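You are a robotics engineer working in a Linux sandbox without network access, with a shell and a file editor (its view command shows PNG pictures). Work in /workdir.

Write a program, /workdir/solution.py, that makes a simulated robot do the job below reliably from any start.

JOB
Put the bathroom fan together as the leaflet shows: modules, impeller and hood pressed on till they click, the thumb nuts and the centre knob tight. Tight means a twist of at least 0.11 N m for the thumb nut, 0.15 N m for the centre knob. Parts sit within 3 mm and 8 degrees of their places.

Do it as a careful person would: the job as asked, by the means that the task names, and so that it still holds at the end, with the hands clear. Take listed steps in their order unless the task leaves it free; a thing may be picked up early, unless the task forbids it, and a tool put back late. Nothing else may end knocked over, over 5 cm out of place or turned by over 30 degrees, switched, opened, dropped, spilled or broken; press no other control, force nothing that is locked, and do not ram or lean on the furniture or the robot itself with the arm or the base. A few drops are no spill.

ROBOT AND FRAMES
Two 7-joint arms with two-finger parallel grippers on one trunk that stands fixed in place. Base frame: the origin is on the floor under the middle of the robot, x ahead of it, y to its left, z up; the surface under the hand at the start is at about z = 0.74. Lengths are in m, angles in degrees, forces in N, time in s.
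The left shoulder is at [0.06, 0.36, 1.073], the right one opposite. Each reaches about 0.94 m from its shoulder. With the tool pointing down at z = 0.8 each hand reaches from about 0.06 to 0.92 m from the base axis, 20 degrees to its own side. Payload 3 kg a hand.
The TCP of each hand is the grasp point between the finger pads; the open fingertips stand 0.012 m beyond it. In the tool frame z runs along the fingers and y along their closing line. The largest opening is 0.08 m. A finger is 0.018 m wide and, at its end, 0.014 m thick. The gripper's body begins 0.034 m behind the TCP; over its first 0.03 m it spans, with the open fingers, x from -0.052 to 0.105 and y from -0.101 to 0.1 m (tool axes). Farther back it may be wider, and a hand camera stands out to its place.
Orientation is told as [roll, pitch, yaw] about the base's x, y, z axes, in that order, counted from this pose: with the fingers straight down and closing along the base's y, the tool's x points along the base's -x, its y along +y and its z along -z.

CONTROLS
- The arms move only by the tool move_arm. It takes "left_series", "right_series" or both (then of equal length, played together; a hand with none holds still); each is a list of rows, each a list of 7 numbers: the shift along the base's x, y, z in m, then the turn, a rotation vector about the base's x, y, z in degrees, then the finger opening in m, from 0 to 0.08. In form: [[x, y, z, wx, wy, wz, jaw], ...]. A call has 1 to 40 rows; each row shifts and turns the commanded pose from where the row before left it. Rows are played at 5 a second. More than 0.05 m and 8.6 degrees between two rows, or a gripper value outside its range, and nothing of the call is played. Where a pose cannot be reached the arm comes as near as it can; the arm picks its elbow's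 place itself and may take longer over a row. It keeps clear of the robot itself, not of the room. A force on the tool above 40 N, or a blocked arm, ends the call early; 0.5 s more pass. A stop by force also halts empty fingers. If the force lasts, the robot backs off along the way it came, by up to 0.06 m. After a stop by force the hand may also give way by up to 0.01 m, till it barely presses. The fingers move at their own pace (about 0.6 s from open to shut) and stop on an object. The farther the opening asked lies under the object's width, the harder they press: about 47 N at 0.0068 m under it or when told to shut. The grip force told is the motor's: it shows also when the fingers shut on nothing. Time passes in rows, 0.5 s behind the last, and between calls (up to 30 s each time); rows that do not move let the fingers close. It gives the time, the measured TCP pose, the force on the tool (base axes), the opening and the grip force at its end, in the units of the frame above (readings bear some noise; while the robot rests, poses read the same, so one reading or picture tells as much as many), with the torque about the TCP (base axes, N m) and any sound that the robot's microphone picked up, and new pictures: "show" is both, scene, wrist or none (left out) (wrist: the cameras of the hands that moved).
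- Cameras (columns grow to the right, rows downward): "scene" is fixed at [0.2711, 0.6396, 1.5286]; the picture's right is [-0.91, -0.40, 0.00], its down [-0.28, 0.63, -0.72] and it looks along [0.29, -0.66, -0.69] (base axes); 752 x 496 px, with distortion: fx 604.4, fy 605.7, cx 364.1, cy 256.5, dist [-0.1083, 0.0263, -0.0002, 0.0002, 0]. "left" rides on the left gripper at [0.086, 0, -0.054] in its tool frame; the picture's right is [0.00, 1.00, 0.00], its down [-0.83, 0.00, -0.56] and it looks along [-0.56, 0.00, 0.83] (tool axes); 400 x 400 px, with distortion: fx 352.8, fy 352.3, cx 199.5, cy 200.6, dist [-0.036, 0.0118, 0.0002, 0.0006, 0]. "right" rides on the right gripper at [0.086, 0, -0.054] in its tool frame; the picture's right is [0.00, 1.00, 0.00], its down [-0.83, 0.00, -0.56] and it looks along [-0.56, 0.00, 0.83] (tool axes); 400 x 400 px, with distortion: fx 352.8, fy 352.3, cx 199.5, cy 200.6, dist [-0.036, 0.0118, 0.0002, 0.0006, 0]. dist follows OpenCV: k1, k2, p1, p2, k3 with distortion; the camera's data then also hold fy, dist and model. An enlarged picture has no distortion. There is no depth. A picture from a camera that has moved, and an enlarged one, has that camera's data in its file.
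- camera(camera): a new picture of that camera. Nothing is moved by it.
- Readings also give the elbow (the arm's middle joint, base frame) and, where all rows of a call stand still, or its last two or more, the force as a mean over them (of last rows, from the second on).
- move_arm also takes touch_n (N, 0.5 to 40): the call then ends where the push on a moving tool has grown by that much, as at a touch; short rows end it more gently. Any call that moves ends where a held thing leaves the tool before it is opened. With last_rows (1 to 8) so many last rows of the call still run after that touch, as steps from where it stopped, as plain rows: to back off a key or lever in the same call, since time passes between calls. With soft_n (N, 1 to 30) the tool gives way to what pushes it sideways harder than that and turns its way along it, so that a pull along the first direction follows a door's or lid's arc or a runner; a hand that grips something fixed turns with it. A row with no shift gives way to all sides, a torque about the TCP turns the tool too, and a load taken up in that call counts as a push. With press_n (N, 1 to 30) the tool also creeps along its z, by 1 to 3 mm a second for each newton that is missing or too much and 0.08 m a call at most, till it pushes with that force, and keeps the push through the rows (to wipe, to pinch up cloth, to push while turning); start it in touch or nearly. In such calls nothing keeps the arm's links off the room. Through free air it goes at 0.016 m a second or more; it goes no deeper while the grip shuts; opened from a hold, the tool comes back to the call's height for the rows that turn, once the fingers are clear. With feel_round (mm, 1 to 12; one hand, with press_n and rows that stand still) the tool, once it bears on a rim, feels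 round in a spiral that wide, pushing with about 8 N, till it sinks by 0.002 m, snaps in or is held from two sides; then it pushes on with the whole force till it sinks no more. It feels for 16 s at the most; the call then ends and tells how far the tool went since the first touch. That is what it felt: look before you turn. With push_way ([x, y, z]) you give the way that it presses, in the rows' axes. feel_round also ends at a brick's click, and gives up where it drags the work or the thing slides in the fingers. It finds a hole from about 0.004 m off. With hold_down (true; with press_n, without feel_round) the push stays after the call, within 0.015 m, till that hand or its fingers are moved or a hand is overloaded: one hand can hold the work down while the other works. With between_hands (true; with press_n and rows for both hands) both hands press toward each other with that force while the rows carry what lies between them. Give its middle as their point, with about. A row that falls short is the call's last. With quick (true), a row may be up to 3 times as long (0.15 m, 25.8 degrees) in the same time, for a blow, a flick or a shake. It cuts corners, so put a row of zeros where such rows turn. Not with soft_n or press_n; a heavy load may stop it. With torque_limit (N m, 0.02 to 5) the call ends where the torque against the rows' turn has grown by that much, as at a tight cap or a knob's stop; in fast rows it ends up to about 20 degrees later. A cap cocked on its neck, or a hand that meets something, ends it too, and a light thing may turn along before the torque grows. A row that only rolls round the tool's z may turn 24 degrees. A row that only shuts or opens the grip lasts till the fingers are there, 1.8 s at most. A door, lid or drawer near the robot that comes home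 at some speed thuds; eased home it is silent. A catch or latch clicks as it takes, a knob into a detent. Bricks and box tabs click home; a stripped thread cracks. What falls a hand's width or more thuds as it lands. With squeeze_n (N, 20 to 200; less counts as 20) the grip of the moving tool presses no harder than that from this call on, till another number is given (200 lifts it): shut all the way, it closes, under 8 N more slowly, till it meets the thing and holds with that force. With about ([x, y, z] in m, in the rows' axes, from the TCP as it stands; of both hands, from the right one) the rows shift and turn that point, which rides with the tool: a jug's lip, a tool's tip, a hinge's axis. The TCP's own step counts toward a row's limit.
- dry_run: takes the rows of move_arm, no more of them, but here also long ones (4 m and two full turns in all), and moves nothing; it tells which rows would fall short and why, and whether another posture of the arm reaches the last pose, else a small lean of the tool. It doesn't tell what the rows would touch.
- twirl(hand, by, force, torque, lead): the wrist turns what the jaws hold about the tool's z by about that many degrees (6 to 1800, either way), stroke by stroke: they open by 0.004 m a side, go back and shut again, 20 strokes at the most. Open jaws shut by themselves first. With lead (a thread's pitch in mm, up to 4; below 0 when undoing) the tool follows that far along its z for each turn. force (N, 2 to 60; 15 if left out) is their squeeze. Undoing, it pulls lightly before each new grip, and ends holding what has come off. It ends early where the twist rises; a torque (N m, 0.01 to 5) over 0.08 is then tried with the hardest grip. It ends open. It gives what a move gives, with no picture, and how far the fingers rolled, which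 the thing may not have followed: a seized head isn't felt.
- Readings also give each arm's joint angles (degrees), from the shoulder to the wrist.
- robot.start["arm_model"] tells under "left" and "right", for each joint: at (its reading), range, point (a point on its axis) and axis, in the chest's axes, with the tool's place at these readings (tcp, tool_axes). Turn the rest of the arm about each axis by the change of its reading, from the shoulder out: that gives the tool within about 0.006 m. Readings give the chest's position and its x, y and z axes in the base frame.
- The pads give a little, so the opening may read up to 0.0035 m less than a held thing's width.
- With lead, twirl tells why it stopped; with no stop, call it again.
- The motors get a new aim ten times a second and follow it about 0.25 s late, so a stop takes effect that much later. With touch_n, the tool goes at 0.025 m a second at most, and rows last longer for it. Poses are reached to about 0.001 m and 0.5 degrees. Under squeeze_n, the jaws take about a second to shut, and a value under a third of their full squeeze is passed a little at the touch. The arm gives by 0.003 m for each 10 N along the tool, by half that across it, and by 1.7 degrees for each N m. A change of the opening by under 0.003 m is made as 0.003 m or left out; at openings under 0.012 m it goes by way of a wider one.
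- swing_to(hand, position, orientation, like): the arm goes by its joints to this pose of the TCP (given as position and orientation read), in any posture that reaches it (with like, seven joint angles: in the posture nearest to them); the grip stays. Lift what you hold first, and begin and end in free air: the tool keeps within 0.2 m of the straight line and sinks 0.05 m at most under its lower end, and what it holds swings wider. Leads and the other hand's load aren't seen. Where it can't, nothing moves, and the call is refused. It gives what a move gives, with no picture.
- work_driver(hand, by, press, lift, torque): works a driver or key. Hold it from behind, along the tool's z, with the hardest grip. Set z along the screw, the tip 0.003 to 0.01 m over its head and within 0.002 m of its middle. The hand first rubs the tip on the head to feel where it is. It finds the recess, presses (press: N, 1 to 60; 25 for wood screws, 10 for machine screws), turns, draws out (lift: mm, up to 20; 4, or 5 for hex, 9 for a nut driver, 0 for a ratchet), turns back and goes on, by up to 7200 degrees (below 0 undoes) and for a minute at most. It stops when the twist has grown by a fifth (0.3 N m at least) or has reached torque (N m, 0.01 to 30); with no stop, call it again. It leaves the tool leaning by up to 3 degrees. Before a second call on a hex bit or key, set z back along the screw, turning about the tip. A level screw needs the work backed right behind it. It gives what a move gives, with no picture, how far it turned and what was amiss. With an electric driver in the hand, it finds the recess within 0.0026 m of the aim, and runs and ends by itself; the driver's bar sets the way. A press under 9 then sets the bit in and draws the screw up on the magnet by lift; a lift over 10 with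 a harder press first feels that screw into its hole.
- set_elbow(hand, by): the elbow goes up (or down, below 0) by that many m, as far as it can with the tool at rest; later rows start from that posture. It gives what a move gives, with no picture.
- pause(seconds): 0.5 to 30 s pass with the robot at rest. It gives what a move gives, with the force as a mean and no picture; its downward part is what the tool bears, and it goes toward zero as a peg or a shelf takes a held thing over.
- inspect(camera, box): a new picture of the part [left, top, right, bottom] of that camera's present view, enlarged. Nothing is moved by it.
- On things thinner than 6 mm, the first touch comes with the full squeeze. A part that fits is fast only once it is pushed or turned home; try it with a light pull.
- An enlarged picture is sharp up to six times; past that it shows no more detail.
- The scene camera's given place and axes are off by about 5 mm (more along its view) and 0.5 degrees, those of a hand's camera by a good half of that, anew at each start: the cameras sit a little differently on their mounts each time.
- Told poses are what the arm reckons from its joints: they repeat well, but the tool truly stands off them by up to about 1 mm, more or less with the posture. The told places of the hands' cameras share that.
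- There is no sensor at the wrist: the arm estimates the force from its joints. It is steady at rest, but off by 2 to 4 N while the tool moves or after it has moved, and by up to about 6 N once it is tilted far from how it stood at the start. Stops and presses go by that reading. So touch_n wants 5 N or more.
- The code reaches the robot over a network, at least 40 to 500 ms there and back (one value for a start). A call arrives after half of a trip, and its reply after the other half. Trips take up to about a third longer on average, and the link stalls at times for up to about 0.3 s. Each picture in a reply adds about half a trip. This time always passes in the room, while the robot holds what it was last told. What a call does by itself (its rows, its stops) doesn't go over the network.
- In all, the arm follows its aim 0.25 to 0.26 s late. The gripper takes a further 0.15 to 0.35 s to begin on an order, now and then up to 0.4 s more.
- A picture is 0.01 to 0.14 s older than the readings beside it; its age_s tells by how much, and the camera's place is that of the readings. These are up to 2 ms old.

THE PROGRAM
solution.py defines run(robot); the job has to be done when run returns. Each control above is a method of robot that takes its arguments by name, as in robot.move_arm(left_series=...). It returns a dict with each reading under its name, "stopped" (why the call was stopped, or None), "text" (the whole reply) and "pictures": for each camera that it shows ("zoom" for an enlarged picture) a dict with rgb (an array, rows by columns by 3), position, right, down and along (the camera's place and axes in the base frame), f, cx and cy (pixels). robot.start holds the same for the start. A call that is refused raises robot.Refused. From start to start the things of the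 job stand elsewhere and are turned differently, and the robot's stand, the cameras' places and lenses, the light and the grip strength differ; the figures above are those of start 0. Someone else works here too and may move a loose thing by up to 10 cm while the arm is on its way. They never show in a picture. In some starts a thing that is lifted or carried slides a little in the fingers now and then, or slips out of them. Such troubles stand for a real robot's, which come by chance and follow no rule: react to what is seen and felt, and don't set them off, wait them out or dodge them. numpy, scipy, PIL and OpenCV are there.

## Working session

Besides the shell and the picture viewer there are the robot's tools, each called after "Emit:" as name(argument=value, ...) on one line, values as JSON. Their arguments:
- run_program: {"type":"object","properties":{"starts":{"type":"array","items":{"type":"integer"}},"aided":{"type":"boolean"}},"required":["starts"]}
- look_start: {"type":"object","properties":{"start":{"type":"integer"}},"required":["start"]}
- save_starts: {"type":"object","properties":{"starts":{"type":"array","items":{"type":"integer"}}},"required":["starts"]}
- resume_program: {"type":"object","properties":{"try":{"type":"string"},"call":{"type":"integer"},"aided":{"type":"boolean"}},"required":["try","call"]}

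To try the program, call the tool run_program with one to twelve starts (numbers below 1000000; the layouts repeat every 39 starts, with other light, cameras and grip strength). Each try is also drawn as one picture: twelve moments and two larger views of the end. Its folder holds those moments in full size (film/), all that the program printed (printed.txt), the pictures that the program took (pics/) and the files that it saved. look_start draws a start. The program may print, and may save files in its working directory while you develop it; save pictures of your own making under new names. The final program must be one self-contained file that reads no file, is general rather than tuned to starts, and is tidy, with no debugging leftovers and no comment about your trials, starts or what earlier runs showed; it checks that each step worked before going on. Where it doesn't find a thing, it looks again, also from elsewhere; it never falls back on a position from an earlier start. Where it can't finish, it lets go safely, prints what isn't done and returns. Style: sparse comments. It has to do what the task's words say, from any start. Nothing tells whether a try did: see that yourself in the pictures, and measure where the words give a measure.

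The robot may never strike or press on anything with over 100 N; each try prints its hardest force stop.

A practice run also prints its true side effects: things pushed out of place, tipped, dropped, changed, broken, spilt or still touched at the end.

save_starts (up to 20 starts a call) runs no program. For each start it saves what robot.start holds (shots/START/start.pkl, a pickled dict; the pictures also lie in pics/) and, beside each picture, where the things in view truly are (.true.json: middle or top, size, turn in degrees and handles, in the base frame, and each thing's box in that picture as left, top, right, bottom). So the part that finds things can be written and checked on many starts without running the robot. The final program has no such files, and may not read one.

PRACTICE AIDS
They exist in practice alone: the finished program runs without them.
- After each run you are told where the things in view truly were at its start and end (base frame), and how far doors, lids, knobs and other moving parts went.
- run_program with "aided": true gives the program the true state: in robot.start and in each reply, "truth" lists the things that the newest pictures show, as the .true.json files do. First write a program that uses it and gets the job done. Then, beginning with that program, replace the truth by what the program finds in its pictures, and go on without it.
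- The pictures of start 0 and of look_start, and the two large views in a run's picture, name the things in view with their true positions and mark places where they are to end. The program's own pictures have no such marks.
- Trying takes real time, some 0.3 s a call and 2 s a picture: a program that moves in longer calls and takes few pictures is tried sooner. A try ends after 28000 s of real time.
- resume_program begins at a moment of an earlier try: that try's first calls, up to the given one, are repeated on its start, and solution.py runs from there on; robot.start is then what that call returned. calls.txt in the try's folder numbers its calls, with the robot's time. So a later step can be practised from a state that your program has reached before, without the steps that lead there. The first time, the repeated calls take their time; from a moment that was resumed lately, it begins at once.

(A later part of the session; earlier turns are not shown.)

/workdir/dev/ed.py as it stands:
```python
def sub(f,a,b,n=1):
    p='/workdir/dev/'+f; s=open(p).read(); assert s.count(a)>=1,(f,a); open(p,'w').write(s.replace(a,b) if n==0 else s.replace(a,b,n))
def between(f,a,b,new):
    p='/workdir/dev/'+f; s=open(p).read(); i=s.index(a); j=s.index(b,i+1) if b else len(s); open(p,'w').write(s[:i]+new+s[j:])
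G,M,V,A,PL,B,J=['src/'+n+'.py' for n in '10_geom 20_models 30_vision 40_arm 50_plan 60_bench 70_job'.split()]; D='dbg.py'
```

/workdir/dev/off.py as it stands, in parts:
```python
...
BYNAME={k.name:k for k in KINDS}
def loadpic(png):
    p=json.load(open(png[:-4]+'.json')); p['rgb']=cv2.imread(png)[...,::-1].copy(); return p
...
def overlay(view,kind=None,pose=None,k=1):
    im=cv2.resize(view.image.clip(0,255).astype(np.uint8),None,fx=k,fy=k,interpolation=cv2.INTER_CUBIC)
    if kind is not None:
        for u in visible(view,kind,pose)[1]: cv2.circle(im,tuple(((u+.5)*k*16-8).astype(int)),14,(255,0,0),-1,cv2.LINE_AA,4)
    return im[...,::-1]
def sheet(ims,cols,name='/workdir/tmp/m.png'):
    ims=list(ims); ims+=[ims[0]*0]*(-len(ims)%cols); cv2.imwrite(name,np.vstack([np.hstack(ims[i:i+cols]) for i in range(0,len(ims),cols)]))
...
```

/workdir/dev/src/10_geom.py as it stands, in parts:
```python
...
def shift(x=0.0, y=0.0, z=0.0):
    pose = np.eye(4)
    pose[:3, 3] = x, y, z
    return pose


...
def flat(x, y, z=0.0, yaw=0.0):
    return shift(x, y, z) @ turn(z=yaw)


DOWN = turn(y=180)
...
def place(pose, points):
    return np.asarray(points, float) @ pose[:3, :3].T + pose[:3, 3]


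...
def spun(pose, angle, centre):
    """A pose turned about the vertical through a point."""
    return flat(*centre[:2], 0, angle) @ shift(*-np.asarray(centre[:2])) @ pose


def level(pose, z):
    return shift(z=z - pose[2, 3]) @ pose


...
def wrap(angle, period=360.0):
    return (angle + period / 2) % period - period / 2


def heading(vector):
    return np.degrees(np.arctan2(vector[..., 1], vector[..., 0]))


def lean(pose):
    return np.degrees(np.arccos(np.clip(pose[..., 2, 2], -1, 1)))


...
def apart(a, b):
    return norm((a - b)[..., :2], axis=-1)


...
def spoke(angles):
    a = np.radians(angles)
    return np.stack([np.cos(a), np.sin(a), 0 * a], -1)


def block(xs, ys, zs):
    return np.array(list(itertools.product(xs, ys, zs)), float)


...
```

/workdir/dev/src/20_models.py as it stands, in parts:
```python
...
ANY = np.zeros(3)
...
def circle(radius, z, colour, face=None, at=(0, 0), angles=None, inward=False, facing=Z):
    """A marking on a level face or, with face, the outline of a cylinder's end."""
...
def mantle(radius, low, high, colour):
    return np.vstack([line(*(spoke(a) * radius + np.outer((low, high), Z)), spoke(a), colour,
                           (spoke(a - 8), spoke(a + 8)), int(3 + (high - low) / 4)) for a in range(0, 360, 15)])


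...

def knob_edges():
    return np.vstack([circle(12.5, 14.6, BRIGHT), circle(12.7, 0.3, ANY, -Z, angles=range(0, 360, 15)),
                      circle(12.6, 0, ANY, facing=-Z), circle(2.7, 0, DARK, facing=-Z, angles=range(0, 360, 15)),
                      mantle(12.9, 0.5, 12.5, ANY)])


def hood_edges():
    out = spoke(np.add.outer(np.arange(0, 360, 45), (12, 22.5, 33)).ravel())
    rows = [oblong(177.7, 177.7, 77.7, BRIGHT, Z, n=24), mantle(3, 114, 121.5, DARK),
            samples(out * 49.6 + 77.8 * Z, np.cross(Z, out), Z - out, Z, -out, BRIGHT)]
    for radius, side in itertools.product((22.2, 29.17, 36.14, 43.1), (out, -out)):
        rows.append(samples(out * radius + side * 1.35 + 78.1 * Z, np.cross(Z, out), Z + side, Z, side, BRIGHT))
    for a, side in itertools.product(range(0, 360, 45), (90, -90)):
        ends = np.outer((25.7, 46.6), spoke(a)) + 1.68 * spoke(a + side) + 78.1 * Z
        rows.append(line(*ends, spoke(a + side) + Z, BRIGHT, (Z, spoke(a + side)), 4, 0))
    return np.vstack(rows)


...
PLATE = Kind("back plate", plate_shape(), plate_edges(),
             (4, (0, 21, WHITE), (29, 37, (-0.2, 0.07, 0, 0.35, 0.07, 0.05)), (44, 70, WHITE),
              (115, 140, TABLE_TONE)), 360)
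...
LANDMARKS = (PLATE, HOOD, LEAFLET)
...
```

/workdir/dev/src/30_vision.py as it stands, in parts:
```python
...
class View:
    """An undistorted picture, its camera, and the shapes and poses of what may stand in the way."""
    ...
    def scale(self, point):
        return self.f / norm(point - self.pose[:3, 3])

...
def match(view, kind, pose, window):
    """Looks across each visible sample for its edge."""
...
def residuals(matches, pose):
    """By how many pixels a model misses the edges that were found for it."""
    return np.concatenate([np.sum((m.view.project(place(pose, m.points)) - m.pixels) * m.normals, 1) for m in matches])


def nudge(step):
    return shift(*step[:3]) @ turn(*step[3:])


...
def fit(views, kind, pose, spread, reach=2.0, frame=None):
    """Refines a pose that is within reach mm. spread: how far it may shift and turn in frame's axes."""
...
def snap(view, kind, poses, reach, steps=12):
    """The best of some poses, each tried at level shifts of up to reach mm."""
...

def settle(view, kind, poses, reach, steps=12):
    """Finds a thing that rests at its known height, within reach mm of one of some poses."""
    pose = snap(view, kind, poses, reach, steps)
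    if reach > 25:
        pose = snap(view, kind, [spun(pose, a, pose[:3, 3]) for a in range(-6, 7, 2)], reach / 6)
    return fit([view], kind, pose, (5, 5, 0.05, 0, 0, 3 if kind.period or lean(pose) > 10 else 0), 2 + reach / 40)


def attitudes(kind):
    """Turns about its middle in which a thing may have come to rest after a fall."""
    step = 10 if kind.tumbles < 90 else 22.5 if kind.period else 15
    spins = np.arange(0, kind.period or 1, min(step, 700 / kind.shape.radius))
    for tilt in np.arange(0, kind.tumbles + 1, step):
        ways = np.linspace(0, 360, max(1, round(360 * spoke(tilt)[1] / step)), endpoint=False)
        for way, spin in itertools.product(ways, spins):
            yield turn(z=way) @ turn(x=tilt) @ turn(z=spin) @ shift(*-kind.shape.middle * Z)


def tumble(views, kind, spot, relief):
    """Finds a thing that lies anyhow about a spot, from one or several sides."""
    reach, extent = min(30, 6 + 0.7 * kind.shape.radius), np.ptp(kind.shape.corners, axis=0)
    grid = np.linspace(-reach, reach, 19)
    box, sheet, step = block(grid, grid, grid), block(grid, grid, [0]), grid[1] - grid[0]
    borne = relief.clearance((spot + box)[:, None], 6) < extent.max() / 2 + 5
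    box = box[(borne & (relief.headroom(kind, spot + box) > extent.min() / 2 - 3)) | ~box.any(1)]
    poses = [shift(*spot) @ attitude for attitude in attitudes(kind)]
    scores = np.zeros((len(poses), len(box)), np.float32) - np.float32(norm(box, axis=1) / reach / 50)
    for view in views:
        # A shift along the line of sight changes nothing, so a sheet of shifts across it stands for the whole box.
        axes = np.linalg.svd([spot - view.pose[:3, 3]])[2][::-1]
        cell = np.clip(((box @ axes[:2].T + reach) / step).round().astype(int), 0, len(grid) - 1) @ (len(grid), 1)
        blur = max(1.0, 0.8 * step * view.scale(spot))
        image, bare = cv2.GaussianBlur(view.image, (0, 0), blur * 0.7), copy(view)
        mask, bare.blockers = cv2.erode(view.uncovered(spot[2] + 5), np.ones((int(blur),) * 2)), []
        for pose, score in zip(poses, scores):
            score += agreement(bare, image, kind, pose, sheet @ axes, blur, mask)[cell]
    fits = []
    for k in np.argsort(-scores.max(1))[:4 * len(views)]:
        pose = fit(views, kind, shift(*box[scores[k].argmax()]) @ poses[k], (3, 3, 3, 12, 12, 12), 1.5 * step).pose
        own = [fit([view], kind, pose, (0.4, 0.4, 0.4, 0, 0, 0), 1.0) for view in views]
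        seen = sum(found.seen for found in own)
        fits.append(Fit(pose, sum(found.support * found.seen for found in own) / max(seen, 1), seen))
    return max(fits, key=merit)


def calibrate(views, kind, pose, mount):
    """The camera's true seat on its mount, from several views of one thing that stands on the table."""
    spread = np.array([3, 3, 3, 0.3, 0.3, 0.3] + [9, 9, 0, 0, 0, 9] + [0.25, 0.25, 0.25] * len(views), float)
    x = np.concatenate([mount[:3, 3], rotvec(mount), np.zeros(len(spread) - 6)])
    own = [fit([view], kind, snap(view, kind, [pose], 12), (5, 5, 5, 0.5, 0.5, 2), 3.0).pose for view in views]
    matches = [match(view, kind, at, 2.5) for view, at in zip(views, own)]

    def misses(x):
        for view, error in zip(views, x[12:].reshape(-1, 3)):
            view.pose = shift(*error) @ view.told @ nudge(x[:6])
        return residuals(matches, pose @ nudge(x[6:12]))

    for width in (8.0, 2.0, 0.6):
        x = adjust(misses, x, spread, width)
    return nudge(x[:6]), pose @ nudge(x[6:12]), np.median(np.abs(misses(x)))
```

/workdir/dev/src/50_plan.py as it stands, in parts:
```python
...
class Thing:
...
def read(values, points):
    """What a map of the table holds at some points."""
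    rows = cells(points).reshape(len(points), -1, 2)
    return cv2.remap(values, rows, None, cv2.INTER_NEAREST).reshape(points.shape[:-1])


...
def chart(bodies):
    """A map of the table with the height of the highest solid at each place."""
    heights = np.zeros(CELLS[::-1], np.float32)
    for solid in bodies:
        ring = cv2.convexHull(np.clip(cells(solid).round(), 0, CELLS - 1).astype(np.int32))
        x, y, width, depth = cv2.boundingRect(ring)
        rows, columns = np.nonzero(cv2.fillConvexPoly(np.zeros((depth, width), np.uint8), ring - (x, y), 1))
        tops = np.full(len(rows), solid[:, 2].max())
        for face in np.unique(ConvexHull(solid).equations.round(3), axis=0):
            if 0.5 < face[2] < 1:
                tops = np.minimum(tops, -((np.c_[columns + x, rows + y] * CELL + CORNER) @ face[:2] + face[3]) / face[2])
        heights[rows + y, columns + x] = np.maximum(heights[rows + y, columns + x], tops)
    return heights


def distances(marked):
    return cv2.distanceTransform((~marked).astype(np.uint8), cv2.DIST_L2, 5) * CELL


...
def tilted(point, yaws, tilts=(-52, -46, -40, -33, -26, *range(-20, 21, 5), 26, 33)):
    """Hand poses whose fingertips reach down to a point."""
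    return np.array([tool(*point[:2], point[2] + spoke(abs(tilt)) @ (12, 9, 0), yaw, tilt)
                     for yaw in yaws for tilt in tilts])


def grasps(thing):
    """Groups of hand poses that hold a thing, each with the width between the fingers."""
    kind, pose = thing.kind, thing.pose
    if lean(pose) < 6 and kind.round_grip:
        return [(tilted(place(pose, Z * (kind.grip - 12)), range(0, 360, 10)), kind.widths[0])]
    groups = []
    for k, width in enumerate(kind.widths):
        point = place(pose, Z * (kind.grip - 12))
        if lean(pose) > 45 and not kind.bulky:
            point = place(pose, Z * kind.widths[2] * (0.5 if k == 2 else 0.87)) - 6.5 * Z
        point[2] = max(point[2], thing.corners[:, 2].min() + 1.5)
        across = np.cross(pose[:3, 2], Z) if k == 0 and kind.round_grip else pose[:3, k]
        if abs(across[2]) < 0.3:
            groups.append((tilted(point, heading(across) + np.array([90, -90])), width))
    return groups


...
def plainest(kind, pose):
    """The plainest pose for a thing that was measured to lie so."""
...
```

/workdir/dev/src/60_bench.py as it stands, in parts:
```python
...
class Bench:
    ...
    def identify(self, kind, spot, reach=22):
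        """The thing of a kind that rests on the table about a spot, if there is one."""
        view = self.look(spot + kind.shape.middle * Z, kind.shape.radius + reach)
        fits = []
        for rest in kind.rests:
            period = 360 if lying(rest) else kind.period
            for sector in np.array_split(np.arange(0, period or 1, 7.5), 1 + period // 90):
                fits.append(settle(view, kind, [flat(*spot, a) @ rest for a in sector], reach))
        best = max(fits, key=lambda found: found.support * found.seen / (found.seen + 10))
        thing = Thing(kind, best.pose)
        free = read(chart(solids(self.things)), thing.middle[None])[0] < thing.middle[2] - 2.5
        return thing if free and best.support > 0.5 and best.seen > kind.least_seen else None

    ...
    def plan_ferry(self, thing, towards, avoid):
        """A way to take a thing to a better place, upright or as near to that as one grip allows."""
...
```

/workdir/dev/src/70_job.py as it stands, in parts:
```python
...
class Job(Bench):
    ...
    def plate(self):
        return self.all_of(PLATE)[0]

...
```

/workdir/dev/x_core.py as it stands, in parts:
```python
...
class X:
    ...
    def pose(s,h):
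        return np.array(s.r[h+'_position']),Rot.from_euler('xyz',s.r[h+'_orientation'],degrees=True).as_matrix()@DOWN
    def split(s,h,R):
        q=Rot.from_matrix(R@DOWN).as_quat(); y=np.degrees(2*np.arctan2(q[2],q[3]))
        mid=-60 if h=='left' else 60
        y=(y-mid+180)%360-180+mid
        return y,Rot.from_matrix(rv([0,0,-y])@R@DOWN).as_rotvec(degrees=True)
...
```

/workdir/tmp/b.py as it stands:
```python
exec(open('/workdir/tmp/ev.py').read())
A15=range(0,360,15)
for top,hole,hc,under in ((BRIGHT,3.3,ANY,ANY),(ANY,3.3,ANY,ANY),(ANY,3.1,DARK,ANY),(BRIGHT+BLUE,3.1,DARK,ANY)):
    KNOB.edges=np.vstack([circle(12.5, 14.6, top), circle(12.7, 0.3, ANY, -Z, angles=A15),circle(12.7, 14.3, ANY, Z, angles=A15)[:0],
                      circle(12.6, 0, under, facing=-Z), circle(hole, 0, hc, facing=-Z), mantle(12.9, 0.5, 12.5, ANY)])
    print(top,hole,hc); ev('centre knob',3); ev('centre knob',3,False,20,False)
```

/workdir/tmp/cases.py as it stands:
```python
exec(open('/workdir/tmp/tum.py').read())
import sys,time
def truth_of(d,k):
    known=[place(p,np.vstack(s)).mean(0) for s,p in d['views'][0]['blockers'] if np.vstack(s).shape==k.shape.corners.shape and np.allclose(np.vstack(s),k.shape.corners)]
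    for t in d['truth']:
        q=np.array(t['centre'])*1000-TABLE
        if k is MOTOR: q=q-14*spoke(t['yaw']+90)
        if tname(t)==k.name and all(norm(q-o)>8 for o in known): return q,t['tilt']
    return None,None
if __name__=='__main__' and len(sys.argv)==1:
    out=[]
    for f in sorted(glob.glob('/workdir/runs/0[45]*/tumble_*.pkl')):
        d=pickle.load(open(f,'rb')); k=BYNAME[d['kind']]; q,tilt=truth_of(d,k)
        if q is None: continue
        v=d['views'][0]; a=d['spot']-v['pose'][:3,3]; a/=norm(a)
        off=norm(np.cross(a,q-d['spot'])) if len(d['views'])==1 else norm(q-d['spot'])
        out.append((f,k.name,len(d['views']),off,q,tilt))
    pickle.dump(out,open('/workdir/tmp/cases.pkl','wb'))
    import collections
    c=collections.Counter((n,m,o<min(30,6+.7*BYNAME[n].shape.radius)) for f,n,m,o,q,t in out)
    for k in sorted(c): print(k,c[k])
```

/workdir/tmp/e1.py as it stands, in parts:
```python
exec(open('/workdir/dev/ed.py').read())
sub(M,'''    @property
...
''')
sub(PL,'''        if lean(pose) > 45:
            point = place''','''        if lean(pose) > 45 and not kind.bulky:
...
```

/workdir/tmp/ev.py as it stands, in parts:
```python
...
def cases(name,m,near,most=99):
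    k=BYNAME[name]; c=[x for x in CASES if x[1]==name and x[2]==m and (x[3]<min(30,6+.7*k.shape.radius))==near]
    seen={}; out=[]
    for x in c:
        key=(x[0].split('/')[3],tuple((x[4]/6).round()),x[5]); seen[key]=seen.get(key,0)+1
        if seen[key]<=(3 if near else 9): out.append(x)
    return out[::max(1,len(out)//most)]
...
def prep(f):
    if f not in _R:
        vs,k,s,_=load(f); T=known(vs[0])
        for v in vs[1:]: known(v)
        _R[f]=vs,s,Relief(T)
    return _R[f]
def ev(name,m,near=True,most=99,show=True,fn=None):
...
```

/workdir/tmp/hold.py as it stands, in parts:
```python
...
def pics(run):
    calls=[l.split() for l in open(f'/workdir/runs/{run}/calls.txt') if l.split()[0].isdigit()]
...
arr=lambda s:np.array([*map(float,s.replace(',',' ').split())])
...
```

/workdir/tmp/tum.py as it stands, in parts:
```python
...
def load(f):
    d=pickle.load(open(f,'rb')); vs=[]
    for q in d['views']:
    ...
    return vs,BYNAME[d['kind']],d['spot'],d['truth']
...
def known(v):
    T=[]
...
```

```bash
cd /workdir; cat > tmp/a.py <<'E'
exec(open('/workdir/tmp/ev.py').read())
for n in ('rubber bush','thumb nut','timer module','impeller','front disc','filter mat'): ev(n,3)
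ev('rubber bush',3,False,30,False); ev('impeller',3,False,30,False); ev('rubber bush',1,True,30,False)
E
python3 tmp/a.py > tmp/a.out &
sleep 8; cat > tmp/e2.py <<'E'
exec(open('/workdir/dev/ed.py').read())
between(M,"def knob_edges","def hood_edges",'''def knob_edges():
    return np.vstack([circle(12.5, 14.6, ANY), circle(12.7, 0.3, ANY, -Z, angles=range(0, 360, 15)),
                      circle(12.6, 0, ANY, facing=-Z), circle(3.3, 0, ANY, facing=-Z), mantle(12.9, 0.5, 12.5, ANY)])


''')
sub(V,"    return max(fits, key=merit)\n","    return max(fits, key=lambda found: (found.support - 0.5) * found.seen)\n")
E
python3 tmp/e2.py; (cat tmp/a.py; echo "ev('centre knob',3); ev('centre knob',1)") > tmp/b.py; python3 tmp/b.py; wait; echo OLD; cat tmp/a.out
```

```text
rubber bush 3 near ok 13 / 13 1.8s 101#249+0.85 101#344+0.96 101#391+0.97 101#444+0.97 102#134+0.98 102#215+0.89 102#247+0.99 102#275+1.00 103#144+0.96 103#219+0.95 127#142+1.00 149#167+1.00 129#255+1.00
thumb nut 3 near ok 6 / 6 2.3s 101#586+0.91 101#627+0.88 101#731+0.79 101#763+0.89 130#186+0.89 130#373+0.91
timer module 3 near ok 1 / 2 12.2s 127#477-0.88(l180/180) 127#504+0.94
impeller 3 near ok 8 / 9 2.5s 117#420+0.81 120#365+0.98 120#414+0.79 120#441+0.93 120#497+0.76 123#414+0.65 126#394+0.76 129#503+0.79 129#542-0.72(l33/146)
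front disc 3 near ok 9 / 9 2.5s 128#634+0.88 139#761+0.78 147#507+0.97 120#776+0.98 120#800+0.71 123#790+0.95 123#819+0.98 126#727+0.88 126#763+0.85
filter mat 3 near ok 8 / 8 2.0s 139#719+0.97 151#501+0.95 120#682+0.97 120#722+0.97 123#687+0.95 123#736+0.94 126#620+0.96 126#655+0.98
rubber bush 3 false 0 / 19 1.7s 
impeller 3 false 0 / 7 2.2s 
rubber bush 1 near ok 19 / 24 0.5s 
centre knob 3 near ok 10 / 11 3.0s 130#673+0.80 123#1015+0.71 123#1045+0.70 123#1075+0.74 123#1105+0.71 123#1477+0.69 123#1535+0.69 123#866+0.70 126#816+0.66 126#858+0.64 126#864+0.58
centre knob 1 near ok 7 / 13 0.8s 130#648+0.44 123#1000+0.81 123#1002+0.81 123#1030+0.83 123#1090+0.84 123#1092+0.81 123#1463+0.79 123#849+0.13 123#850-0.38 123#851-0.50 126#800+0.86 126#802+0.29 126#826-0.44
OLD
rubber bush 3 near ok 13 / 13 2.0s 101#249+0.85 101#344+0.97 101#391+0.97 101#444+0.97 102#134+0.98 102#215+0.89 102#247+0.99 102#275+1.00 103#144+0.96 103#219+0.95 127#142+1.00 149#167+1.00 129#255+1.00
thumb nut 3 near ok 6 / 6 2.3s 101#586+0.91 101#627+0.89 101#731+0.79 101#763+0.90 130#186+0.89 130#373+0.92
timer module 3 near ok 1 / 2 11.8s 127#477-0.88(l180/180) 127#504+0.94
impeller 3 near ok 8 / 9 2.5s 117#420+0.81 120#365+0.98 120#414+0.79 120#441+0.93 120#497+0.76 123#414+0.65 126#394+0.76 129#503+0.79 129#542-0.72(l33/146)
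front disc 3 near ok 9 / 9 2.5s 128#634+0.88 139#761+0.78 147#507+0.97 120#776+0.98 120#800+0.71 123#790+0.95 123#819+0.98 126#727+0.88 126#763+0.85
filter mat 3 near ok 8 / 8 2.2s 139#719+0.97 151#501+0.95 120#682+0.97 120#722+0.97 123#687+0.95 123#736+0.94 126#620+0.96 126#655+0.98
rubber bush 3 false 0 / 19 1.7s 
impeller 3 false 0 / 7 2.2s 
rubber bush 1 near ok 19 / 24 0.5s 
```

```bash
cd /workdir; cat > tmp/e3.py <<'E'
exec(open('/workdir/dev/ed.py').read())
between(PL,"    if lean(pose) < 6 and kind.round_grip:","    groups = []\n    for k, width",'''    if lean(pose) < 6 and kind.round_grip:
        return [(tilted(place(pose, Z * (kind.grip - 12)), range(0, 360, 10)), kind.widths[0])]
    if kind.bulky:
        downhill = heading(-pose[2, :3])
        return [(pose @ tilted(Z * (kind.grip - 12), (downhill, downhill + 180)), kind.widths[0])]
''')
sub(PL,"if lean(pose) > 45 and not kind.bulky:","if lean(pose) > 45:")
sub(PL,"if 0.5 < face[2] < 1:","if 0.2 < face[2] < 1:")
E
python3 tmp/e3.py; cat tmp/plan.py | head -30; cat > tmp/a.py <<'E'
exec(open('/workdir/tmp/ev.py').read())
class R:
    start=pickle.load(open('/workdir/shots/0/start.pkl','rb')); Refused=KeyError
for name in ('impeller','front disc','filter mat','motor','hood'):
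  k=BYNAME[name]
  for f,_,_,off,q,tilt in cases(name,3,True):
    if tilt<6: continue
    vs,s,rel=prep(f); r=tumble(vs,k,s,rel); job=Job(R); job.things=known(load(f)[0][0]); t=Thing(k,plainest(k,r.pose)); job.things.append(t)
    job.inland=distances(chart([np.vstack([x.corners for x in job.things]+[block((450,850),(-450,450),(0,5))])])==0)
    p=job.plan_ferry(t,job.plate.middle,())
    print(name,f[-22:],tilt,p and f"cost {p.cost:.0f} {p.arm.side} tilt {lean(p.grasp@DOWN):.0f} rel {lean(inv(t.pose)@p.grasp@DOWN):.0f} goal lean {lean(p.goal):.0f} open {p.opening-p.width} hold {(inv(p.grasp)@t.pose)[:3,3].round(1)}")
E
python3 tmp/a.py
```

```text
exec(open('/workdir/dev/off.py').read())
from multiprocessing import Pool
V=len(sys.argv)>1
class R:
    start=pickle.load(open('/workdir/shots/0/start.pkl','rb'))
def one(s):
    log=[]; t0=time.time()
    class J(Job):
        def travel(self,g): pass
        def overlook(self,*a): pass
        def locate(self): return True
        def gather(self,k,f=0): pass
        def see(self,*a): return True
        def take_hold(self,p):
            self.use(p.arm); self.arm.load=p.thing; self.arm.hold=inv(p.grasp)@p.thing.pose; self.last=p; return True
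        def d(self,p): return f"{p.thing.kind.name.split()[-1][:3] if 'mod' not in p.thing.kind.name else p.thing.kind.name[:3]}{p.arm.side[0].upper()}{lean(p.grasp@DOWN):.0f}/{p.cost:.0f}"
        def put_down(self,g): V and print(fmt(self.arm.load.pose),"->",fmt(g)); self.arm.load.pose=g; self.arm.load=None; log.append('['+self.d(self.last)+']')
        def slide(self,st):
            p=self.plan_slide(st); log.append(f'SLIDE{st[:2].astype(int)}{p.cost:.0f}'); self.move_fan(shift(*st))
        def insert(self,seat,spin):
            self.arm.load.pose=self.goal(seat)@spin; self.arm.load.mounted=True; seat.part=self.arm.load; self.arm.load=None
            if self.last.cost>25: log.append(self.d(self.last))
        def sits(self,*a): return True
        def screw(self,s): pass
    j=J(R); j.arm=j.arms[0]
    j.things=[Thing(BYNAME[tname(t)],tpose(t)) for t in TRUTH[s] if 'leaf' not in t['name']]
    if s==13: j.things.append(Thing(MOTOR,flat(600,400)))
    P=j.plate.pose
    j.things.append(Thing(LEAFLET,flat(P[0,3]+300,P[1,3])))
    if any((read(Relief([j.things[-1]]).wide[6],t.outline)>0).any() for t in j.things[:-1]): j.things[-1].pose=shift(60)@j.things[-1].pose
impeller tart117/tumble_420.pkl 74 cost 98 right tilt 57 rel 15 goal lean 0 open 12 hold [ 7.9  0.  29.4]
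impeller tart120/tumble_414.pkl 46 cost 31 left tilt 24 rel 20 goal lean 0 open 12 hold [-10.6   0.   29. ]
impeller tart120/tumble_497.pkl 60 cost 50 left tilt 30 rel 33 goal lean 0 open 12 hold [-17.1   0.   26.4]
impeller tart123/tumble_414.pkl 48 cost 33 left tilt 20 rel 26 goal lean 0 open 12 hold [-13.7  -0.   28.1]
impeller tart126/tumble_394.pkl 49 cost 33 left tilt 20 rel 26 goal lean 0 open 12 hold [-13.7   0.   28.1]
impeller tart129/tumble_503.pkl 28 cost 35 left tilt 12 rel 15 goal lean 0 open 12 hold [-7.9  0.  29.4]
impeller tart129/tumble_542.pkl 146 cost 31 left tilt 7 rel 26 goal lean 0 open 12 hold [13.7 -0.  28.1]
front disc tart126/tumble_727.pkl 34 cost 26 left tilt 19 rel 15 goal lean 0 open 12 hold [ 5.2  0.  19.2]
filter mat tart126/tumble_620.pkl 13 cost 17 left tilt 8 rel 5 goal lean 0 open 12 hold [ 1.6  0.  18.7]
hood tart117/tumble_465.pkl 6 cost 24 left tilt 5 rel 2 goal lean 0 open 12 hold [-0.5 -2.1 95.7]
hood tart117/tumble_508.pkl 11 cost 21 left tilt 6 rel 5 goal lean 0 open 12 hold [-8.3  0.  95.4]
hood tart117/tumble_549.pkl 6 cost 22 left tilt 0 rel 6 goal lean 0 open 12 hold [ 2.   7.7 94.6]
hood tart120/tumble_581.pkl 13 cost 15 left tilt 8 rel 5 goal lean 0 open 12 hold [-8.3 -0.  95.4]
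hood tart123/tumble_455.pkl 8 cost 15 left tilt 3 rel 5 goal lean 0 open 12 hold [-8.3  0.  95.4]
hood tart123/tumble_496.pkl 14 cost 16 left tilt 8 rel 5 goal lean 0 open 12 hold [-8.3  0.  95.4]
hood tart123/tumble_533.pkl 13 cost 14 left tilt 8 rel 5 goal lean 0 open 12 hold [-8.3  0.  95.4]
hood tart126/tumble_462.pkl 16 cost 22 left tilt 6 rel 10 goal lean 0 open 12 hold [16.7  0.  94.9]
hood tart129/tumble_604.pkl 13 cost 64 left tilt 9 rel 5 goal lean 0 open 12 hold [ 8.3  0.  95.4]
hood tart129/tumble_648.pkl 7 cost 61 right tilt 2 rel 5 goal lean 0 open 12 hold [-8.3  0.  95.4]
hood tart129/tumble_689.pkl 14 cost 66 right tilt 9 rel 5 goal lean 0 open 12 hold [-8.3  0.  95.4]
```

```bash
cd /workdir; grep -n -m1 "cannot find the hood" runs/051_start129/log.txt; head -90 runs/051_start129/log.txt | cut -c1-125 | awk 'NR<50 || NR>70'
```

```text
   8.7 #2  scan r[659.8 -60.3 429.1] y0 t14
   8.7 #4   identify back plate 0.49/331 [619.5 -52.6  -0. ] y-92 l0 err[4.5 1.4 0.5] tilt0
   8.7 #5   identify back plate 0.25/279 [ 702.8 -292.9   -0. ] y133 l0 err[  87.8 -238.9    0.5] tilt0
   8.7 #6   identify hood 0.37/166 [ 685.7 -258.3   -0. ] y-2 l0 err[ 1.7  7.7 -0. ] tilt0
   8.7 #7   identify hood 0.13/208 [587.8 -16.3   0. ] y15 l0 err[-96.2 249.7   0. ] tilt0
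  16.0 #8  scan r[ 520.2 -319.7  429.4] y0 t14
  16.0 #10   identify back plate 0.58/276 [615.7 -58.2  -0. ] y-92 l0 err[ 0.7 -4.2  0.5] tilt0
  16.0 #11   identify hood 0.37/215 [ 682.  -264.5   -0. ] y-1 l0 err[-2.   1.5 -0. ] tilt0
  16.0 #12   identify hood 0.15/155 [ 407.4 -227.7    0. ] y45 l0 err[-276.6   38.3    0. ] tilt0
  21.6 #13  scan r[ 429.7 -149.4  429.4] y-0 t14
  21.6 #15   identify hood 0.39/183 [ 679.9 -260.5   -0. ] y87 l0 err[-4.1  5.5 -0. ] tilt0
  21.6 #16   identify hood 0.17/159 [ 792.1 -217.     0. ] y46 l0 err[108.1  49.    0. ] tilt0
  27.8 #17  scan r[ 689.5 -450.1  429.2] y0 t14
  27.8 #19   identify hood 0.44/190 [ 686.4 -269.3   -0. ] y43 l0 err[ 2.4 -3.3 -0. ] tilt0
  27.8 #20   identify hood 0.05/172 [1052.5 -573.6   -0. ] y67 l0 err[ 368.5 -307.6   -0. ] tilt0
  36.3 #22  scan l[519.5 319.1 430. ] y0 t14
  36.3 #24   identify hood 0.06/167 [468.2 158.1   0. ] y62 l0 err[-215.8  424.1    0. ] tilt0
  36.3 #25   identify hood 0.09/204 [431.  296.5  -0. ] y22 l0 err[-253.   562.5   -0. ] tilt0
  40.9 #26  scan l[430.2 149.8 430.4] y-0 t14
  40.9 #28   identify hood 0.09/216 [380.5  42.7   0. ] y-2 l0 err[-303.5  308.7    0. ] tilt0
  40.9 #29   identify hood 0.13/185 [746.7   2.8   0. ] y81 l0 err[ 62.7 268.8   0. ] tilt0
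  45.9 #30  scan l[659.7  59.4 430.6] y-0 t14
  45.9 #32   identify hood 0.20/187 [903.8  -8.5   0. ] y7 l0 err[219.8 257.5   0. ] tilt0
  45.9 #33   identify hood 0.07/216 [595.1 141.    0. ] y-1 l0 err[-88.9 407.    0. ] tilt0
  45.9 #33   find_leaflet leaflet 1.00/44 [ 898.9 -131.7    0. ] y4 l0 
  51.9 #34  scan l[690.1 450.3 430.3] y0 t14
  51.9 #36   identify hood 0.04/191 [1019.3  327.8   -0. ] y81 l0 err[335.3 593.8  -0. ] tilt0
  51.9 #37   identify hood 0.03/162 [1053.4  604.5    0. ] y29 l0 err[369.4 870.5   0. ] tilt0
  56.5 #38  scan l[519.3 319.9 378.9] y-45 t14
  56.5 #40   identify hood 0.08/212 [471.6 183.5   0. ] y82 l0 err[-212.4  449.5    0. ] tilt0
  56.5 #41   identify hood 0.08/237 [469.1 322.3  -0. ] y39 l0 err[-214.9  588.3   -0. ] tilt0
  61.0 #42  scan l[430.1 149.8 379.9] y-45 t14
  61.0 #44   identify hood 0.08/218 [402.6  57.7  -0. ] y67 l0 err[-281.4  323.7   -0. ] tilt0
  61.0 #45   identify hood 0.20/20 [263.9 -46.7   0. ] y30 l0 err[-420.1  219.3    0. ] tilt0
  65.9 #46  scan l[660.7  59.7 380.1] y-45 t14
  65.9 #48   identify hood 0.11/187 [ 704.9 -134.5    0. ] y67 l0 err[ 20.9 131.5   0. ] tilt0
  65.9 #49   identify hood 0.13/217 [647.2 130.6  -0. ] y-2 l0 err[-36.8 396.6  -0. ] tilt0
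  71.9 #50  scan l[690.1 450.4 380. ] y-45 t14
  71.9 #52   identify hood 0.08/213 [570.  434.2  -0. ] y4 l0 err[-114.   700.2   -0. ] tilt0
  71.9 #53   identify hood 0.05/164 [648.4 268.    0. ] y37 l0 err[-35.6 534.    0. ] tilt0
  81.4 #55  scan r[659.4 -58.7 379.4] y-45 t14
  81.4 #57   identify hood 0.36/182 [ 686.1 -259.4   -0. ] y43 l0 err[ 2.1  6.6 -0. ] tilt0
  81.4 #58   identify hood 0.11/209 [ 560.4 -136.7    0. ] y-0 l0 err[-123.6  129.3    0. ] tilt0
  86.7 #59  scan r[ 519.5 -320.3  379.4] y-45 t14
  86.7 #61   identify hood 0.41/195 [ 682.  -266.3   -0. ] y-1 l0 err[-2.  -0.3 -0. ] tilt0
  86.7 #62   identify hood 0.05/208 [ 410.5 -311.7   -0. ] y59 l0 err[-273.5  -45.7   -0. ] tilt0
  91.3 #63  scan r[ 429.7 -150.   379.5] y-45 t14
  91.3 #65   identify hood 0.43/183 [ 679.  -261.9   -0. ] y43 l0 err[-5.   4.1 -0. ] tilt0
  91.3 #66   identify hood 0.05/149 [ 643.8 -387.3    0. ] y22 l0 err[ -40.2 -121.3    0. ] tilt0
 136.7 #96  scan l[660.1  60.1 379.5] y45 t14
 136.7 #98   identify hood 0.05/184 [535.5  90.3   0. ] y32 l0 err[-148.5  356.3    0. ] tilt0
 136.7 #99   identify hood 0.09/221 [712.   25.9  -0. ] y-0 l0 err[ 28.  291.9  -0. ] tilt0
 142.6 #100  scan l[689.6 451.1 380.3] y45 t14
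 142.6 #102   identify hood 0.08/179 [805.  733.4  -0. ] y51 l0 err[121.  999.4  -0. ] tilt0
 142.6 #103   identify hood 0.02/183 [705.5 691.5  -0. ] y69 l0 err[ 21.5 957.5  -0. ] tilt0
 142.6 #103  recover RECOVER
 154.6 #107  scan r[659.9 -59.9 430.3] y-0 t14
 154.6 #109   identify back plate 0.48/331 [619.7 -52.3  -0. ] y-92 l0 err[4.7 1.7 0.5] tilt0
 154.6 #110   identify back plate 0.26/280 [ 702.7 -292.4   -0. ] y-138 l0 err[  87.7 -238.4    0.5] tilt0
 154.6 #111   identify hood 0.36/165 [ 685.7 -258.    -0. ] y-2 l0 err[ 1.7  8.  -0. ] tilt0
 154.6 #112   identify hood 0.15/208 [588.3 -15.8   0. ] y16 l0 err[-95.7 250.2   0. ] tilt0
 161.7 #113  scan r[ 519.8 -319.5  430.2] y-0 t14
 161.7 #115   identify back plate 0.60/283 [615.8 -57.8  -0. ] y-92 l0 err[ 0.8 -3.8  0.5] tilt0
 161.7 #116   identify hood 0.37/215 [ 682.5 -264.3   -0. ] y86 l0 err[-1.5  1.7 -0. ] tilt0
 161.7 #117   identify hood 0.07/207 [ 422.1 -245.4   -0. ] y31 l0 err[-261.9   20.6   -0. ] tilt0
 167.1 #118  scan r[ 430.4 -149.4  429.5] y-0 t14
 167.1 #120   identify hood 0.43/184 [ 680.  -260.1   -0. ] y43 l0 err[-4.   5.9 -0. ] tilt0
 167.1 #121   identify hood 0.12/164 [ 785.1 -192.5    0. ] y68 l0 err[101.1  73.5   0. ] tilt0
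 173.2 #122  scan r[ 690.5 -450.   430.3] y0 t14
```

```bash
cd /workdir; head -12 tmp/hold.py; grep -h "calibrate" runs/04[267]*/log.txt runs/051*/log.txt | awk '{$1="";$2="";print}' | python3 -c "
import sys,re,numpy as np
A=[]
for l in sys.stdin:
    m=re.search(r'calibrate (\w+) \[(.*?)\] \[(.*?)\]',l)
    if m: A.append([float(x) for x in m[2].split()]+[float(x) for x in m[3].split(',')])
A=np.array(A); print(len(A),A.std(0).round(2),np.abs(A).max(0))"; grep -h calibrate runs/051_start129/log.txt; for r in runs/04[267]_* runs/051*; do echo -n "$r "; awk '/calibrate/{exit} /identify (back plate|hood)/{split($0,a,"identify "); print a[2]}' $r/log.txt | sed 's/back plate/P/;s/hood/H/' | awk '{split($2,s,"/"); if(s[1]>0.3) printf "%s%s ",$1,s[1]}' | cut -c1-100; echo; done | grep -v '^$'
```

```text
exec(open('/workdir/dev/off.py').read())
def pics(run):
    calls=[l.split() for l in open(f'/workdir/runs/{run}/calls.txt') if l.split()[0].isdigit()]
    ins=[int(c[0]) for c in calls if c[3]=='inspect']; fs=sorted(glob.glob(f'/workdir/runs/{run}/pics/*zoom.png'),key=lambda f:int(f.split('/')[-1].split('_')[0])); assert len(ins)==len(fs),(len(ins),len(fs)); return dict(zip(ins,fs))
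arr=lambda s:np.array([*map(float,s.replace(',',' ').split())])
import functools
@functools.lru_cache(None)
def seat(run,side):
    st=pickle.load(open(f'/workdir/shots/{run.split("start")[1]}/start.pkl','rb'))
    a=Arm(type('R',(),{'start':st}),side); return inv(a.pose)@View(st['pictures'][side],np.eye(4),[]).told
def loads(run):
    """first in-hand picture after each grip: call, kind, view, hand, prior pose, gap, prior error"""
64 [1.68 1.7  4.11 0.14 0.13 0.09] [ 4.2   5.2  12.9   0.43  0.39  0.2 ]
 205.2 #139  calibrate left [ 0.1 -2.  -0.6] [-0.29, 0.23, 0.15] [615.2 -54.4  -0. ] y-92 l0 err[ 0.2 -0.4  0.5] tilt0
 227.5 #148  calibrate right [ -0.6   0.5 -12.9] [0.0, -0.03, -0.0] [614.9 -54.3  -0. ] y-92 l0 err[-0.1 -0.3  0.5] tilt0
runs/042_start55 P0.95 H1.00 
runs/042_start59 P1.00 H0.89 
runs/042_start61 P0.99 H1.00 
runs/042_start63 P1.00 H1.00 
runs/042_start65 P0.43 P0.49 H0.36 P0.44 H0.46 H0.43 P0.86 H0.40 H0.50 H0.41 H0.37 H0.33 
runs/042_start66 P0.85 H1.00 
runs/042_start67 P0.63 H0.66 
runs/042_start69 P0.54 H0.79 
runs/042_start71 P0.52 H0.43 H0.35 H0.39 H0.50 H0.97 
runs/042_start73 P0.98 H1.00 
runs/042_start74 P0.73 H0.98 
runs/042_start77 P0.79 H0.63 
runs/046_start101 P1.00 H1.00 
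runs/046_start102 P1.00 H0.76 
runs/046_start103 P1.00 H1.00 
runs/047_start124 P0.53 H0.64 
runs/047_start127 P0.73 H0.94 
runs/047_start128 P1.00 H0.73 
runs/047_start130 P0.83 H0.98 
runs/047_start139 P0.88 H1.00 
runs/047_start143 P0.99 H1.00 
runs/047_start144 P1.00 H0.96 
runs/047_start147 P0.95 H1.00 
runs/047_start149 P0.82 H0.98 
runs/047_start151 P1.00 H1.00 
runs/047_start153 P1.00 H1.00 
runs/047_start155 P1.00 H1.00 
runs/051_start117 P0.87 H0.97 
runs/051_start120 P0.86 H0.95 
runs/051_start123 P0.84 H0.99 
runs/051_start126 P0.87 H1.00 
runs/051_start129 P0.49 H0.37 P0.58 H0.37 H0.39 H0.44 H0.36 H0.41 H0.43 H0.40 H0.40 P0.48 H0.36 P0.60 H0.37 H0.43 H0.5
runs/051_start131 P1.00 H1.00 
```

```bash
cd /workdir; cat > tmp/e4.py <<'E'
exec(open('/workdir/dev/ed.py').read())
between(V,"def settle(","def attitudes",'''def settle(view, kind, poses, reach, steps=12, doubt=0.05):
    """Finds a thing within reach mm of one of some poses. Its height is known but for some doubt."""
    pose = snap(view, kind, poses, reach, steps)
    if reach > 25:
        pose = snap(view, kind, [spun(pose, a, pose[:3, 3]) for a in range(-6, 7, 2)], reach / 6)
    spread = 5, 5, doubt, 0, 0, 3 if kind.period or lean(pose) > 10 else 0
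    found = fit([view], kind, pose, spread, 2 + reach / 40 + doubt / 5)
    return found._replace(pose=level(found.pose, pose[2, 3]))


''')
sub(B,'''        fits = []
        for rest in kind.rests:''','''        # Landmarks are sought before the calibration, when they may seem to stand higher or lower than they do.
        fits, doubt = [], 8 if kind in LANDMARKS else 0.05
        for rest in kind.rests:''')
sub(B,"for a in sector], reach))","for a in sector], reach, doubt=doubt))")
E
python3 tmp/e4.py; cat > tmp/pre.py <<'E'
exec(open('/workdir/tmp/hold.py').read())
import re
RUNS=[r.split('/')[-1] for r in sorted(glob.glob('/workdir/runs/051_*'))]
class R:
    start=pickle.load(open('/workdir/shots/0/start.pkl','rb')); Refused=KeyError
def mounts(run):
    return {m[1]:nudge(np.r_[arr(m[2]),arr(m[3])]) for l in open(f'/workdir/runs/{run}/log.txt') if (m:=re.search(r'calibrate (\w+) \[(.*?)\] \[(.*?)\]',l))}
def idents():
    for run in RUNS:
        P=pics(run); M=mounts(run); n=0
        for l in open(f'/workdir/runs/{run}/log.txt'):
            if 'calibrate' in l or n>5: break
            if m:=re.search(r'scan ([lr])\[',l): side={'l':'left','r':'right'}[m[1]]
            if (m:=re.search(r'#(\d+) +identify (back plate|hood) (\S+)/\d+ \[(.*?)\] y(-?\d+) l0 err\[(.*?)\]',l)) and norm(arr(m[6]))<20:
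                n+=1; yield run,loadpic(P[int(m[1])]),M[side],BYNAME[m[2]],arr(m[4])-arr(m[6])*(1,1,0)
if __name__=='__main__':
  rng=np.random.default_rng(0)
  for run,p,M,k,true in idents():
    out=[]
    for dz in (-20,-13,-6,0,6,13,20):
        v=View(p,M@nudge(np.r_[rng.normal(0,2,2),dz,rng.normal(0,.15,3)]),[]); b=Job(R); b.look=lambda *a:v
        _f=[]; s0=settle
        def settle(*a,**kw): _f.append(s0(*a,**kw)); return _f[-1]
        t=b.identify(k,true*(1,1,0)+np.r_[rng.normal(0,6,2),0]); settle=s0; f=max(_f,key=lambda f:f.support)
        out.append(f"{f.support:.2f}/{apart(f.pose[:3,3],true):.0f}/{wrap(heading(f.pose[:3,0]),k.period):.0f}")
    print(run[-3:],k.name[:4],' '.join(out))
E
python3 tmp/pre.py
```

```text
117 back 0.99/7/-75 0.99/4/-75 0.99/4/-75 0.99/3/-75 0.99/5/-75 0.99/4/-75 0.99/9/-75
117 hood 0.97/6/-1 0.97/3/-1 0.97/2/-1 0.97/2/-2 0.97/2/-1 0.97/5/-1 0.97/7/-1
120 back 1.00/11/-89 1.00/7/-89 1.00/3/-89 1.00/4/-89 1.00/4/-89 1.00/8/-89 1.00/8/-89
120 hood 0.97/10/-5 0.97/8/-5 0.97/4/-5 0.97/5/-5 0.97/3/-5 0.97/5/-5 0.23/19/7
123 back 1.00/8/-93 1.00/3/-93 1.00/3/-93 1.00/6/-93 1.00/3/-93 1.00/6/-93 1.00/7/-93
123 hood 0.98/9/4 0.99/7/4 0.99/5/3 0.99/1/3 0.99/2/4 0.98/6/4 0.22/16/12
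126 back 1.00/6/-81 1.00/3/-82 1.00/1/-82 1.00/1/-82 1.00/2/-82 1.00/7/-82 1.00/4/-82
126 hood 1.00/5/-9 1.00/3/-9 1.00/1/-9 1.00/2/-9 1.00/3/-9 1.00/9/-9 1.00/7/-9
129 back 1.00/9/-93 1.00/6/-93 1.00/2/-92 1.00/6/-92 1.00/4/-93 1.00/8/-92 1.00/11/-92
129 hood 0.98/8/-3 0.98/5/-3 0.98/5/-3 0.98/3/-2 0.97/2/-3 0.98/9/-3 0.29/26/-21
129 back 0.98/6/-92 0.98/9/-92 0.98/4/-92 0.98/4/-92 0.98/3/-92 0.98/8/-92 0.98/8/-92
129 hood 0.98/8/-2 0.98/5/-3 0.98/5/-2 0.98/2/-2 0.98/6/-2 0.98/7/-2 0.98/6/-2
129 hood 0.90/3/-3 0.91/4/-3 0.91/4/-3 0.90/2/-2 0.90/2/-3 0.91/7/-2 0.30/19/-8
129 hood 1.00/4/-2 1.00/9/-2 1.00/1/-2 1.00/3/-3 1.00/2/-2 1.00/4/-2 1.00/6/-2
131 back 1.00/6/152 1.00/3/152 1.00/4/152 1.00/2/152 1.00/1/152 1.00/8/152 1.00/7/152
131 hood 0.99/9/-14 0.99/7/-15 1.00/1/-14 0.99/5/-14 0.99/7/-15 0.97/8/-15 1.00/3/-14
```

```bash
cd /workdir; cat > tmp/cal.py <<'E'
__name__='x'; exec(open('/workdir/tmp/pre.py').read())
rng=np.random.default_rng(1)
for run in RUNS:
    P=pics(run); ks=sorted(P)
    for l in open(f'/workdir/runs/{run}/log.txt'):
        if m:=re.search(r'#(\d+) +calibrate (\w+) \[(.*?)\] \[(.*?)\] \[(.*?)\] y(-?\d+)',l):
            M=nudge(np.r_[arr(m[3]),arr(m[4])]); pose=flat(*arr(m[5]),float(m[6])); ps=[loadpic(P[k]) for k in ks if k<=int(m[1])][-4:]; out=[]
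            for dz in (-18,-13,13,18):
                M0=M@nudge(np.r_[rng.normal(0,2,2),dz,rng.normal(0,.15,3)])
                # as if the camera were off: the told pose is changed, the start mount is the identity
                vs=[View(p,np.eye(4),[]) for p in ps]
                for v in vs: v.told=v.told@M0; v.pose=v.told
                mt,pp,miss=calibrate(vs,PLATE,shift(*spoke(rng.uniform(0,360))*abs(dz)*.6)@pose,np.eye(4))
                e=inv(M)@M0@mt; out.append(f"{miss:.2f}/{norm(e[:3,3]):.1f}/{apart(pp[:3,3],pose[:3,3]):.1f}")
            print(run[-3:],m[2],' '.join(out))
E
python3 tmp/cal.py > tmp/a.out & sleep 6; cat > tmp/e5.py <<'E'
exec(open('/workdir/dev/ed.py').read())
sub(V,"spread = np.array([3, 3, 3, 0.3,","spread = np.array([3, 3, 6, 0.3,")
sub(V,"snap(view, kind, [pose], 12), (5, 5, 5, 0.5, 0.5, 2), 3.0)","snap(view, kind, [pose], 22), (5, 5, 8, 0.5, 0.5, 2), 4.0)")
E
python3 tmp/e5.py; python3 tmp/cal.py; wait; echo OLD; cat tmp/a.out
```

```text
117 right 0.31/0.6/0.1 0.30/0.2/0.0 0.30/0.3/0.0 0.30/0.3/0.0
117 left 0.12/0.4/0.1 0.12/0.6/0.1 0.10/0.2/0.1 0.10/0.2/0.1
120 right 0.18/0.5/0.1 0.17/0.6/0.1 0.17/0.1/0.0 0.17/0.5/0.0
120 left 0.17/0.2/0.1 0.18/0.5/0.1 0.18/0.2/0.1 0.18/0.2/0.1
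123 right 0.11/0.4/0.2 0.11/0.4/0.1 0.11/0.1/0.0 0.11/0.5/0.0
123 left 0.14/1.3/0.2 0.11/0.1/0.0 0.11/0.2/0.1 0.11/0.5/0.0
126 right 0.35/0.2/0.1 0.33/0.2/0.0 0.33/0.8/0.1 0.33/0.2/0.0
126 left 0.29/0.2/0.1 0.28/0.1/0.1 0.28/1.3/0.0 0.31/0.6/0.1
129 left 0.21/0.5/0.1 0.12/0.2/0.0 0.12/0.8/0.0 0.12/0.3/0.0
129 right 0.16/0.2/0.1 0.15/0.2/0.0 0.15/0.1/0.0 0.14/0.2/0.0
131 right 0.09/0.6/0.0 0.09/0.1/0.0 0.10/0.3/0.0 0.09/0.5/0.1
131 left 0.10/0.3/0.0 0.09/1.3/0.0 0.10/0.5/0.0 0.10/0.3/0.0
OLD
117 right 0.32/1.1/0.2 0.30/0.5/0.1 0.30/0.3/0.0 0.31/0.3/0.0
117 left 0.18/0.6/0.2 0.12/0.7/0.1 0.10/0.3/0.1 0.11/0.3/0.1
120 right 0.21/1.2/0.2 0.18/0.5/0.1 0.17/0.1/0.0 0.18/0.5/0.1
120 left 0.22/0.7/0.0 0.19/0.4/0.0 0.18/0.2/0.1 0.19/0.3/0.1
123 right 0.26/2.8/0.9 0.11/0.3/0.2 0.11/0.1/0.0 0.11/0.6/0.0
123 left 0.65/5.7/1.4 0.12/0.4/0.1 0.11/0.2/0.1 0.11/0.5/0.0
126 right 0.49/2.9/0.5 0.35/0.5/0.1 0.33/0.8/0.1 0.34/0.3/0.0
126 left 0.31/0.8/0.1 0.28/0.2/0.1 0.28/1.3/0.0 0.28/0.4/0.0
129 left 0.69/5.5/1.5 0.24/1.0/0.0 0.12/0.9/0.0 0.12/0.2/0.0
129 right 0.19/0.9/0.1 0.16/0.3/0.1 0.15/0.1/0.0 0.14/0.2/0.0
131 right 0.12/1.1/0.1 0.09/0.1/0.0 0.09/0.3/0.1 0.12/0.7/0.1
131 left 0.99/16.9/3.4 0.10/1.3/0.0 0.09/0.6/0.0 0.10/0.3/0.0
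```

```bash
cd /workdir; cat > tmp/a.py <<'E'
__name__='x'; exec(open('/workdir/tmp/pre.py').read())
ims=[]
for run in ('051_start126','051_start117','051_start131'):
    P=pics(run); ks=sorted(P)
    for l in open(f'/workdir/runs/{run}/log.txt'):
        if m:=re.search(r'#(\d+) +calibrate (right) \[(.*?)\] \[(.*?)\] \[(.*?)\] y(-?\d+)',l):
            pose=flat(*arr(m[5]),float(m[6])); vs=[View(loadpic(P[k]),np.eye(4),[]) for k in ks if k<=int(m[1])][-4:]
            mt,pp,miss=calibrate(vs,PLATE,pose,np.eye(4)); o=[]
            for v in vs:
                mm=match(v,PLATE,pp,2.5); r=residuals([mm],pp); own=fit([v],PLATE,pp,(5,5,8,.5,.5,2),2); r2=residuals([match(v,PLATE,own.pose,2.5)],own.pose)
                o.append(f"{np.median(abs(r)):.2f}>{np.median(abs(r2)):.2f} mean {r2.mean():.2f} {(own.pose-pp)[:3,3].round(1)}")
            print(run,round(miss,2),vs[0].scale(pp[:3,3]).round(2),o); ims.append(overlay(vs[1],PLATE,pp,1))
sheet(ims,3)
E
python3 tmp/a.py
```

```text
051_start126 0.33 1.42 ['0.31>0.31 mean 0.10 [ 0.2 -0.  -0.2]', '0.33>0.33 mean 0.08 [-0.1 -0.2  0.3]', '0.33>0.33 mean 0.08 [-0. -0.  0.]', '0.35>0.37 mean 0.03 [ 0.  0. -0.]']
051_start117 0.31 1.42 ['0.31>0.32 mean 0.09 [-0.   0.   0.1]', '0.29>0.27 mean 0.10 [ 0.2  0.1 -0.3]', '0.27>0.28 mean 0.11 [-0. -0. -0.]', '0.34>0.33 mean 0.07 [ 0.1 -0.1  0.3]']
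051_start131 0.09 1.43 ['0.12>0.11 mean 0.02 [-0.1  0.   0.1]', '0.09>0.09 mean 0.00 [-0.  -0.   0.1]', '0.10>0.09 mean 0.01 [ 0.  0. -0.]', '0.07>0.07 mean 0.00 [-0. -0. -0.]']
```

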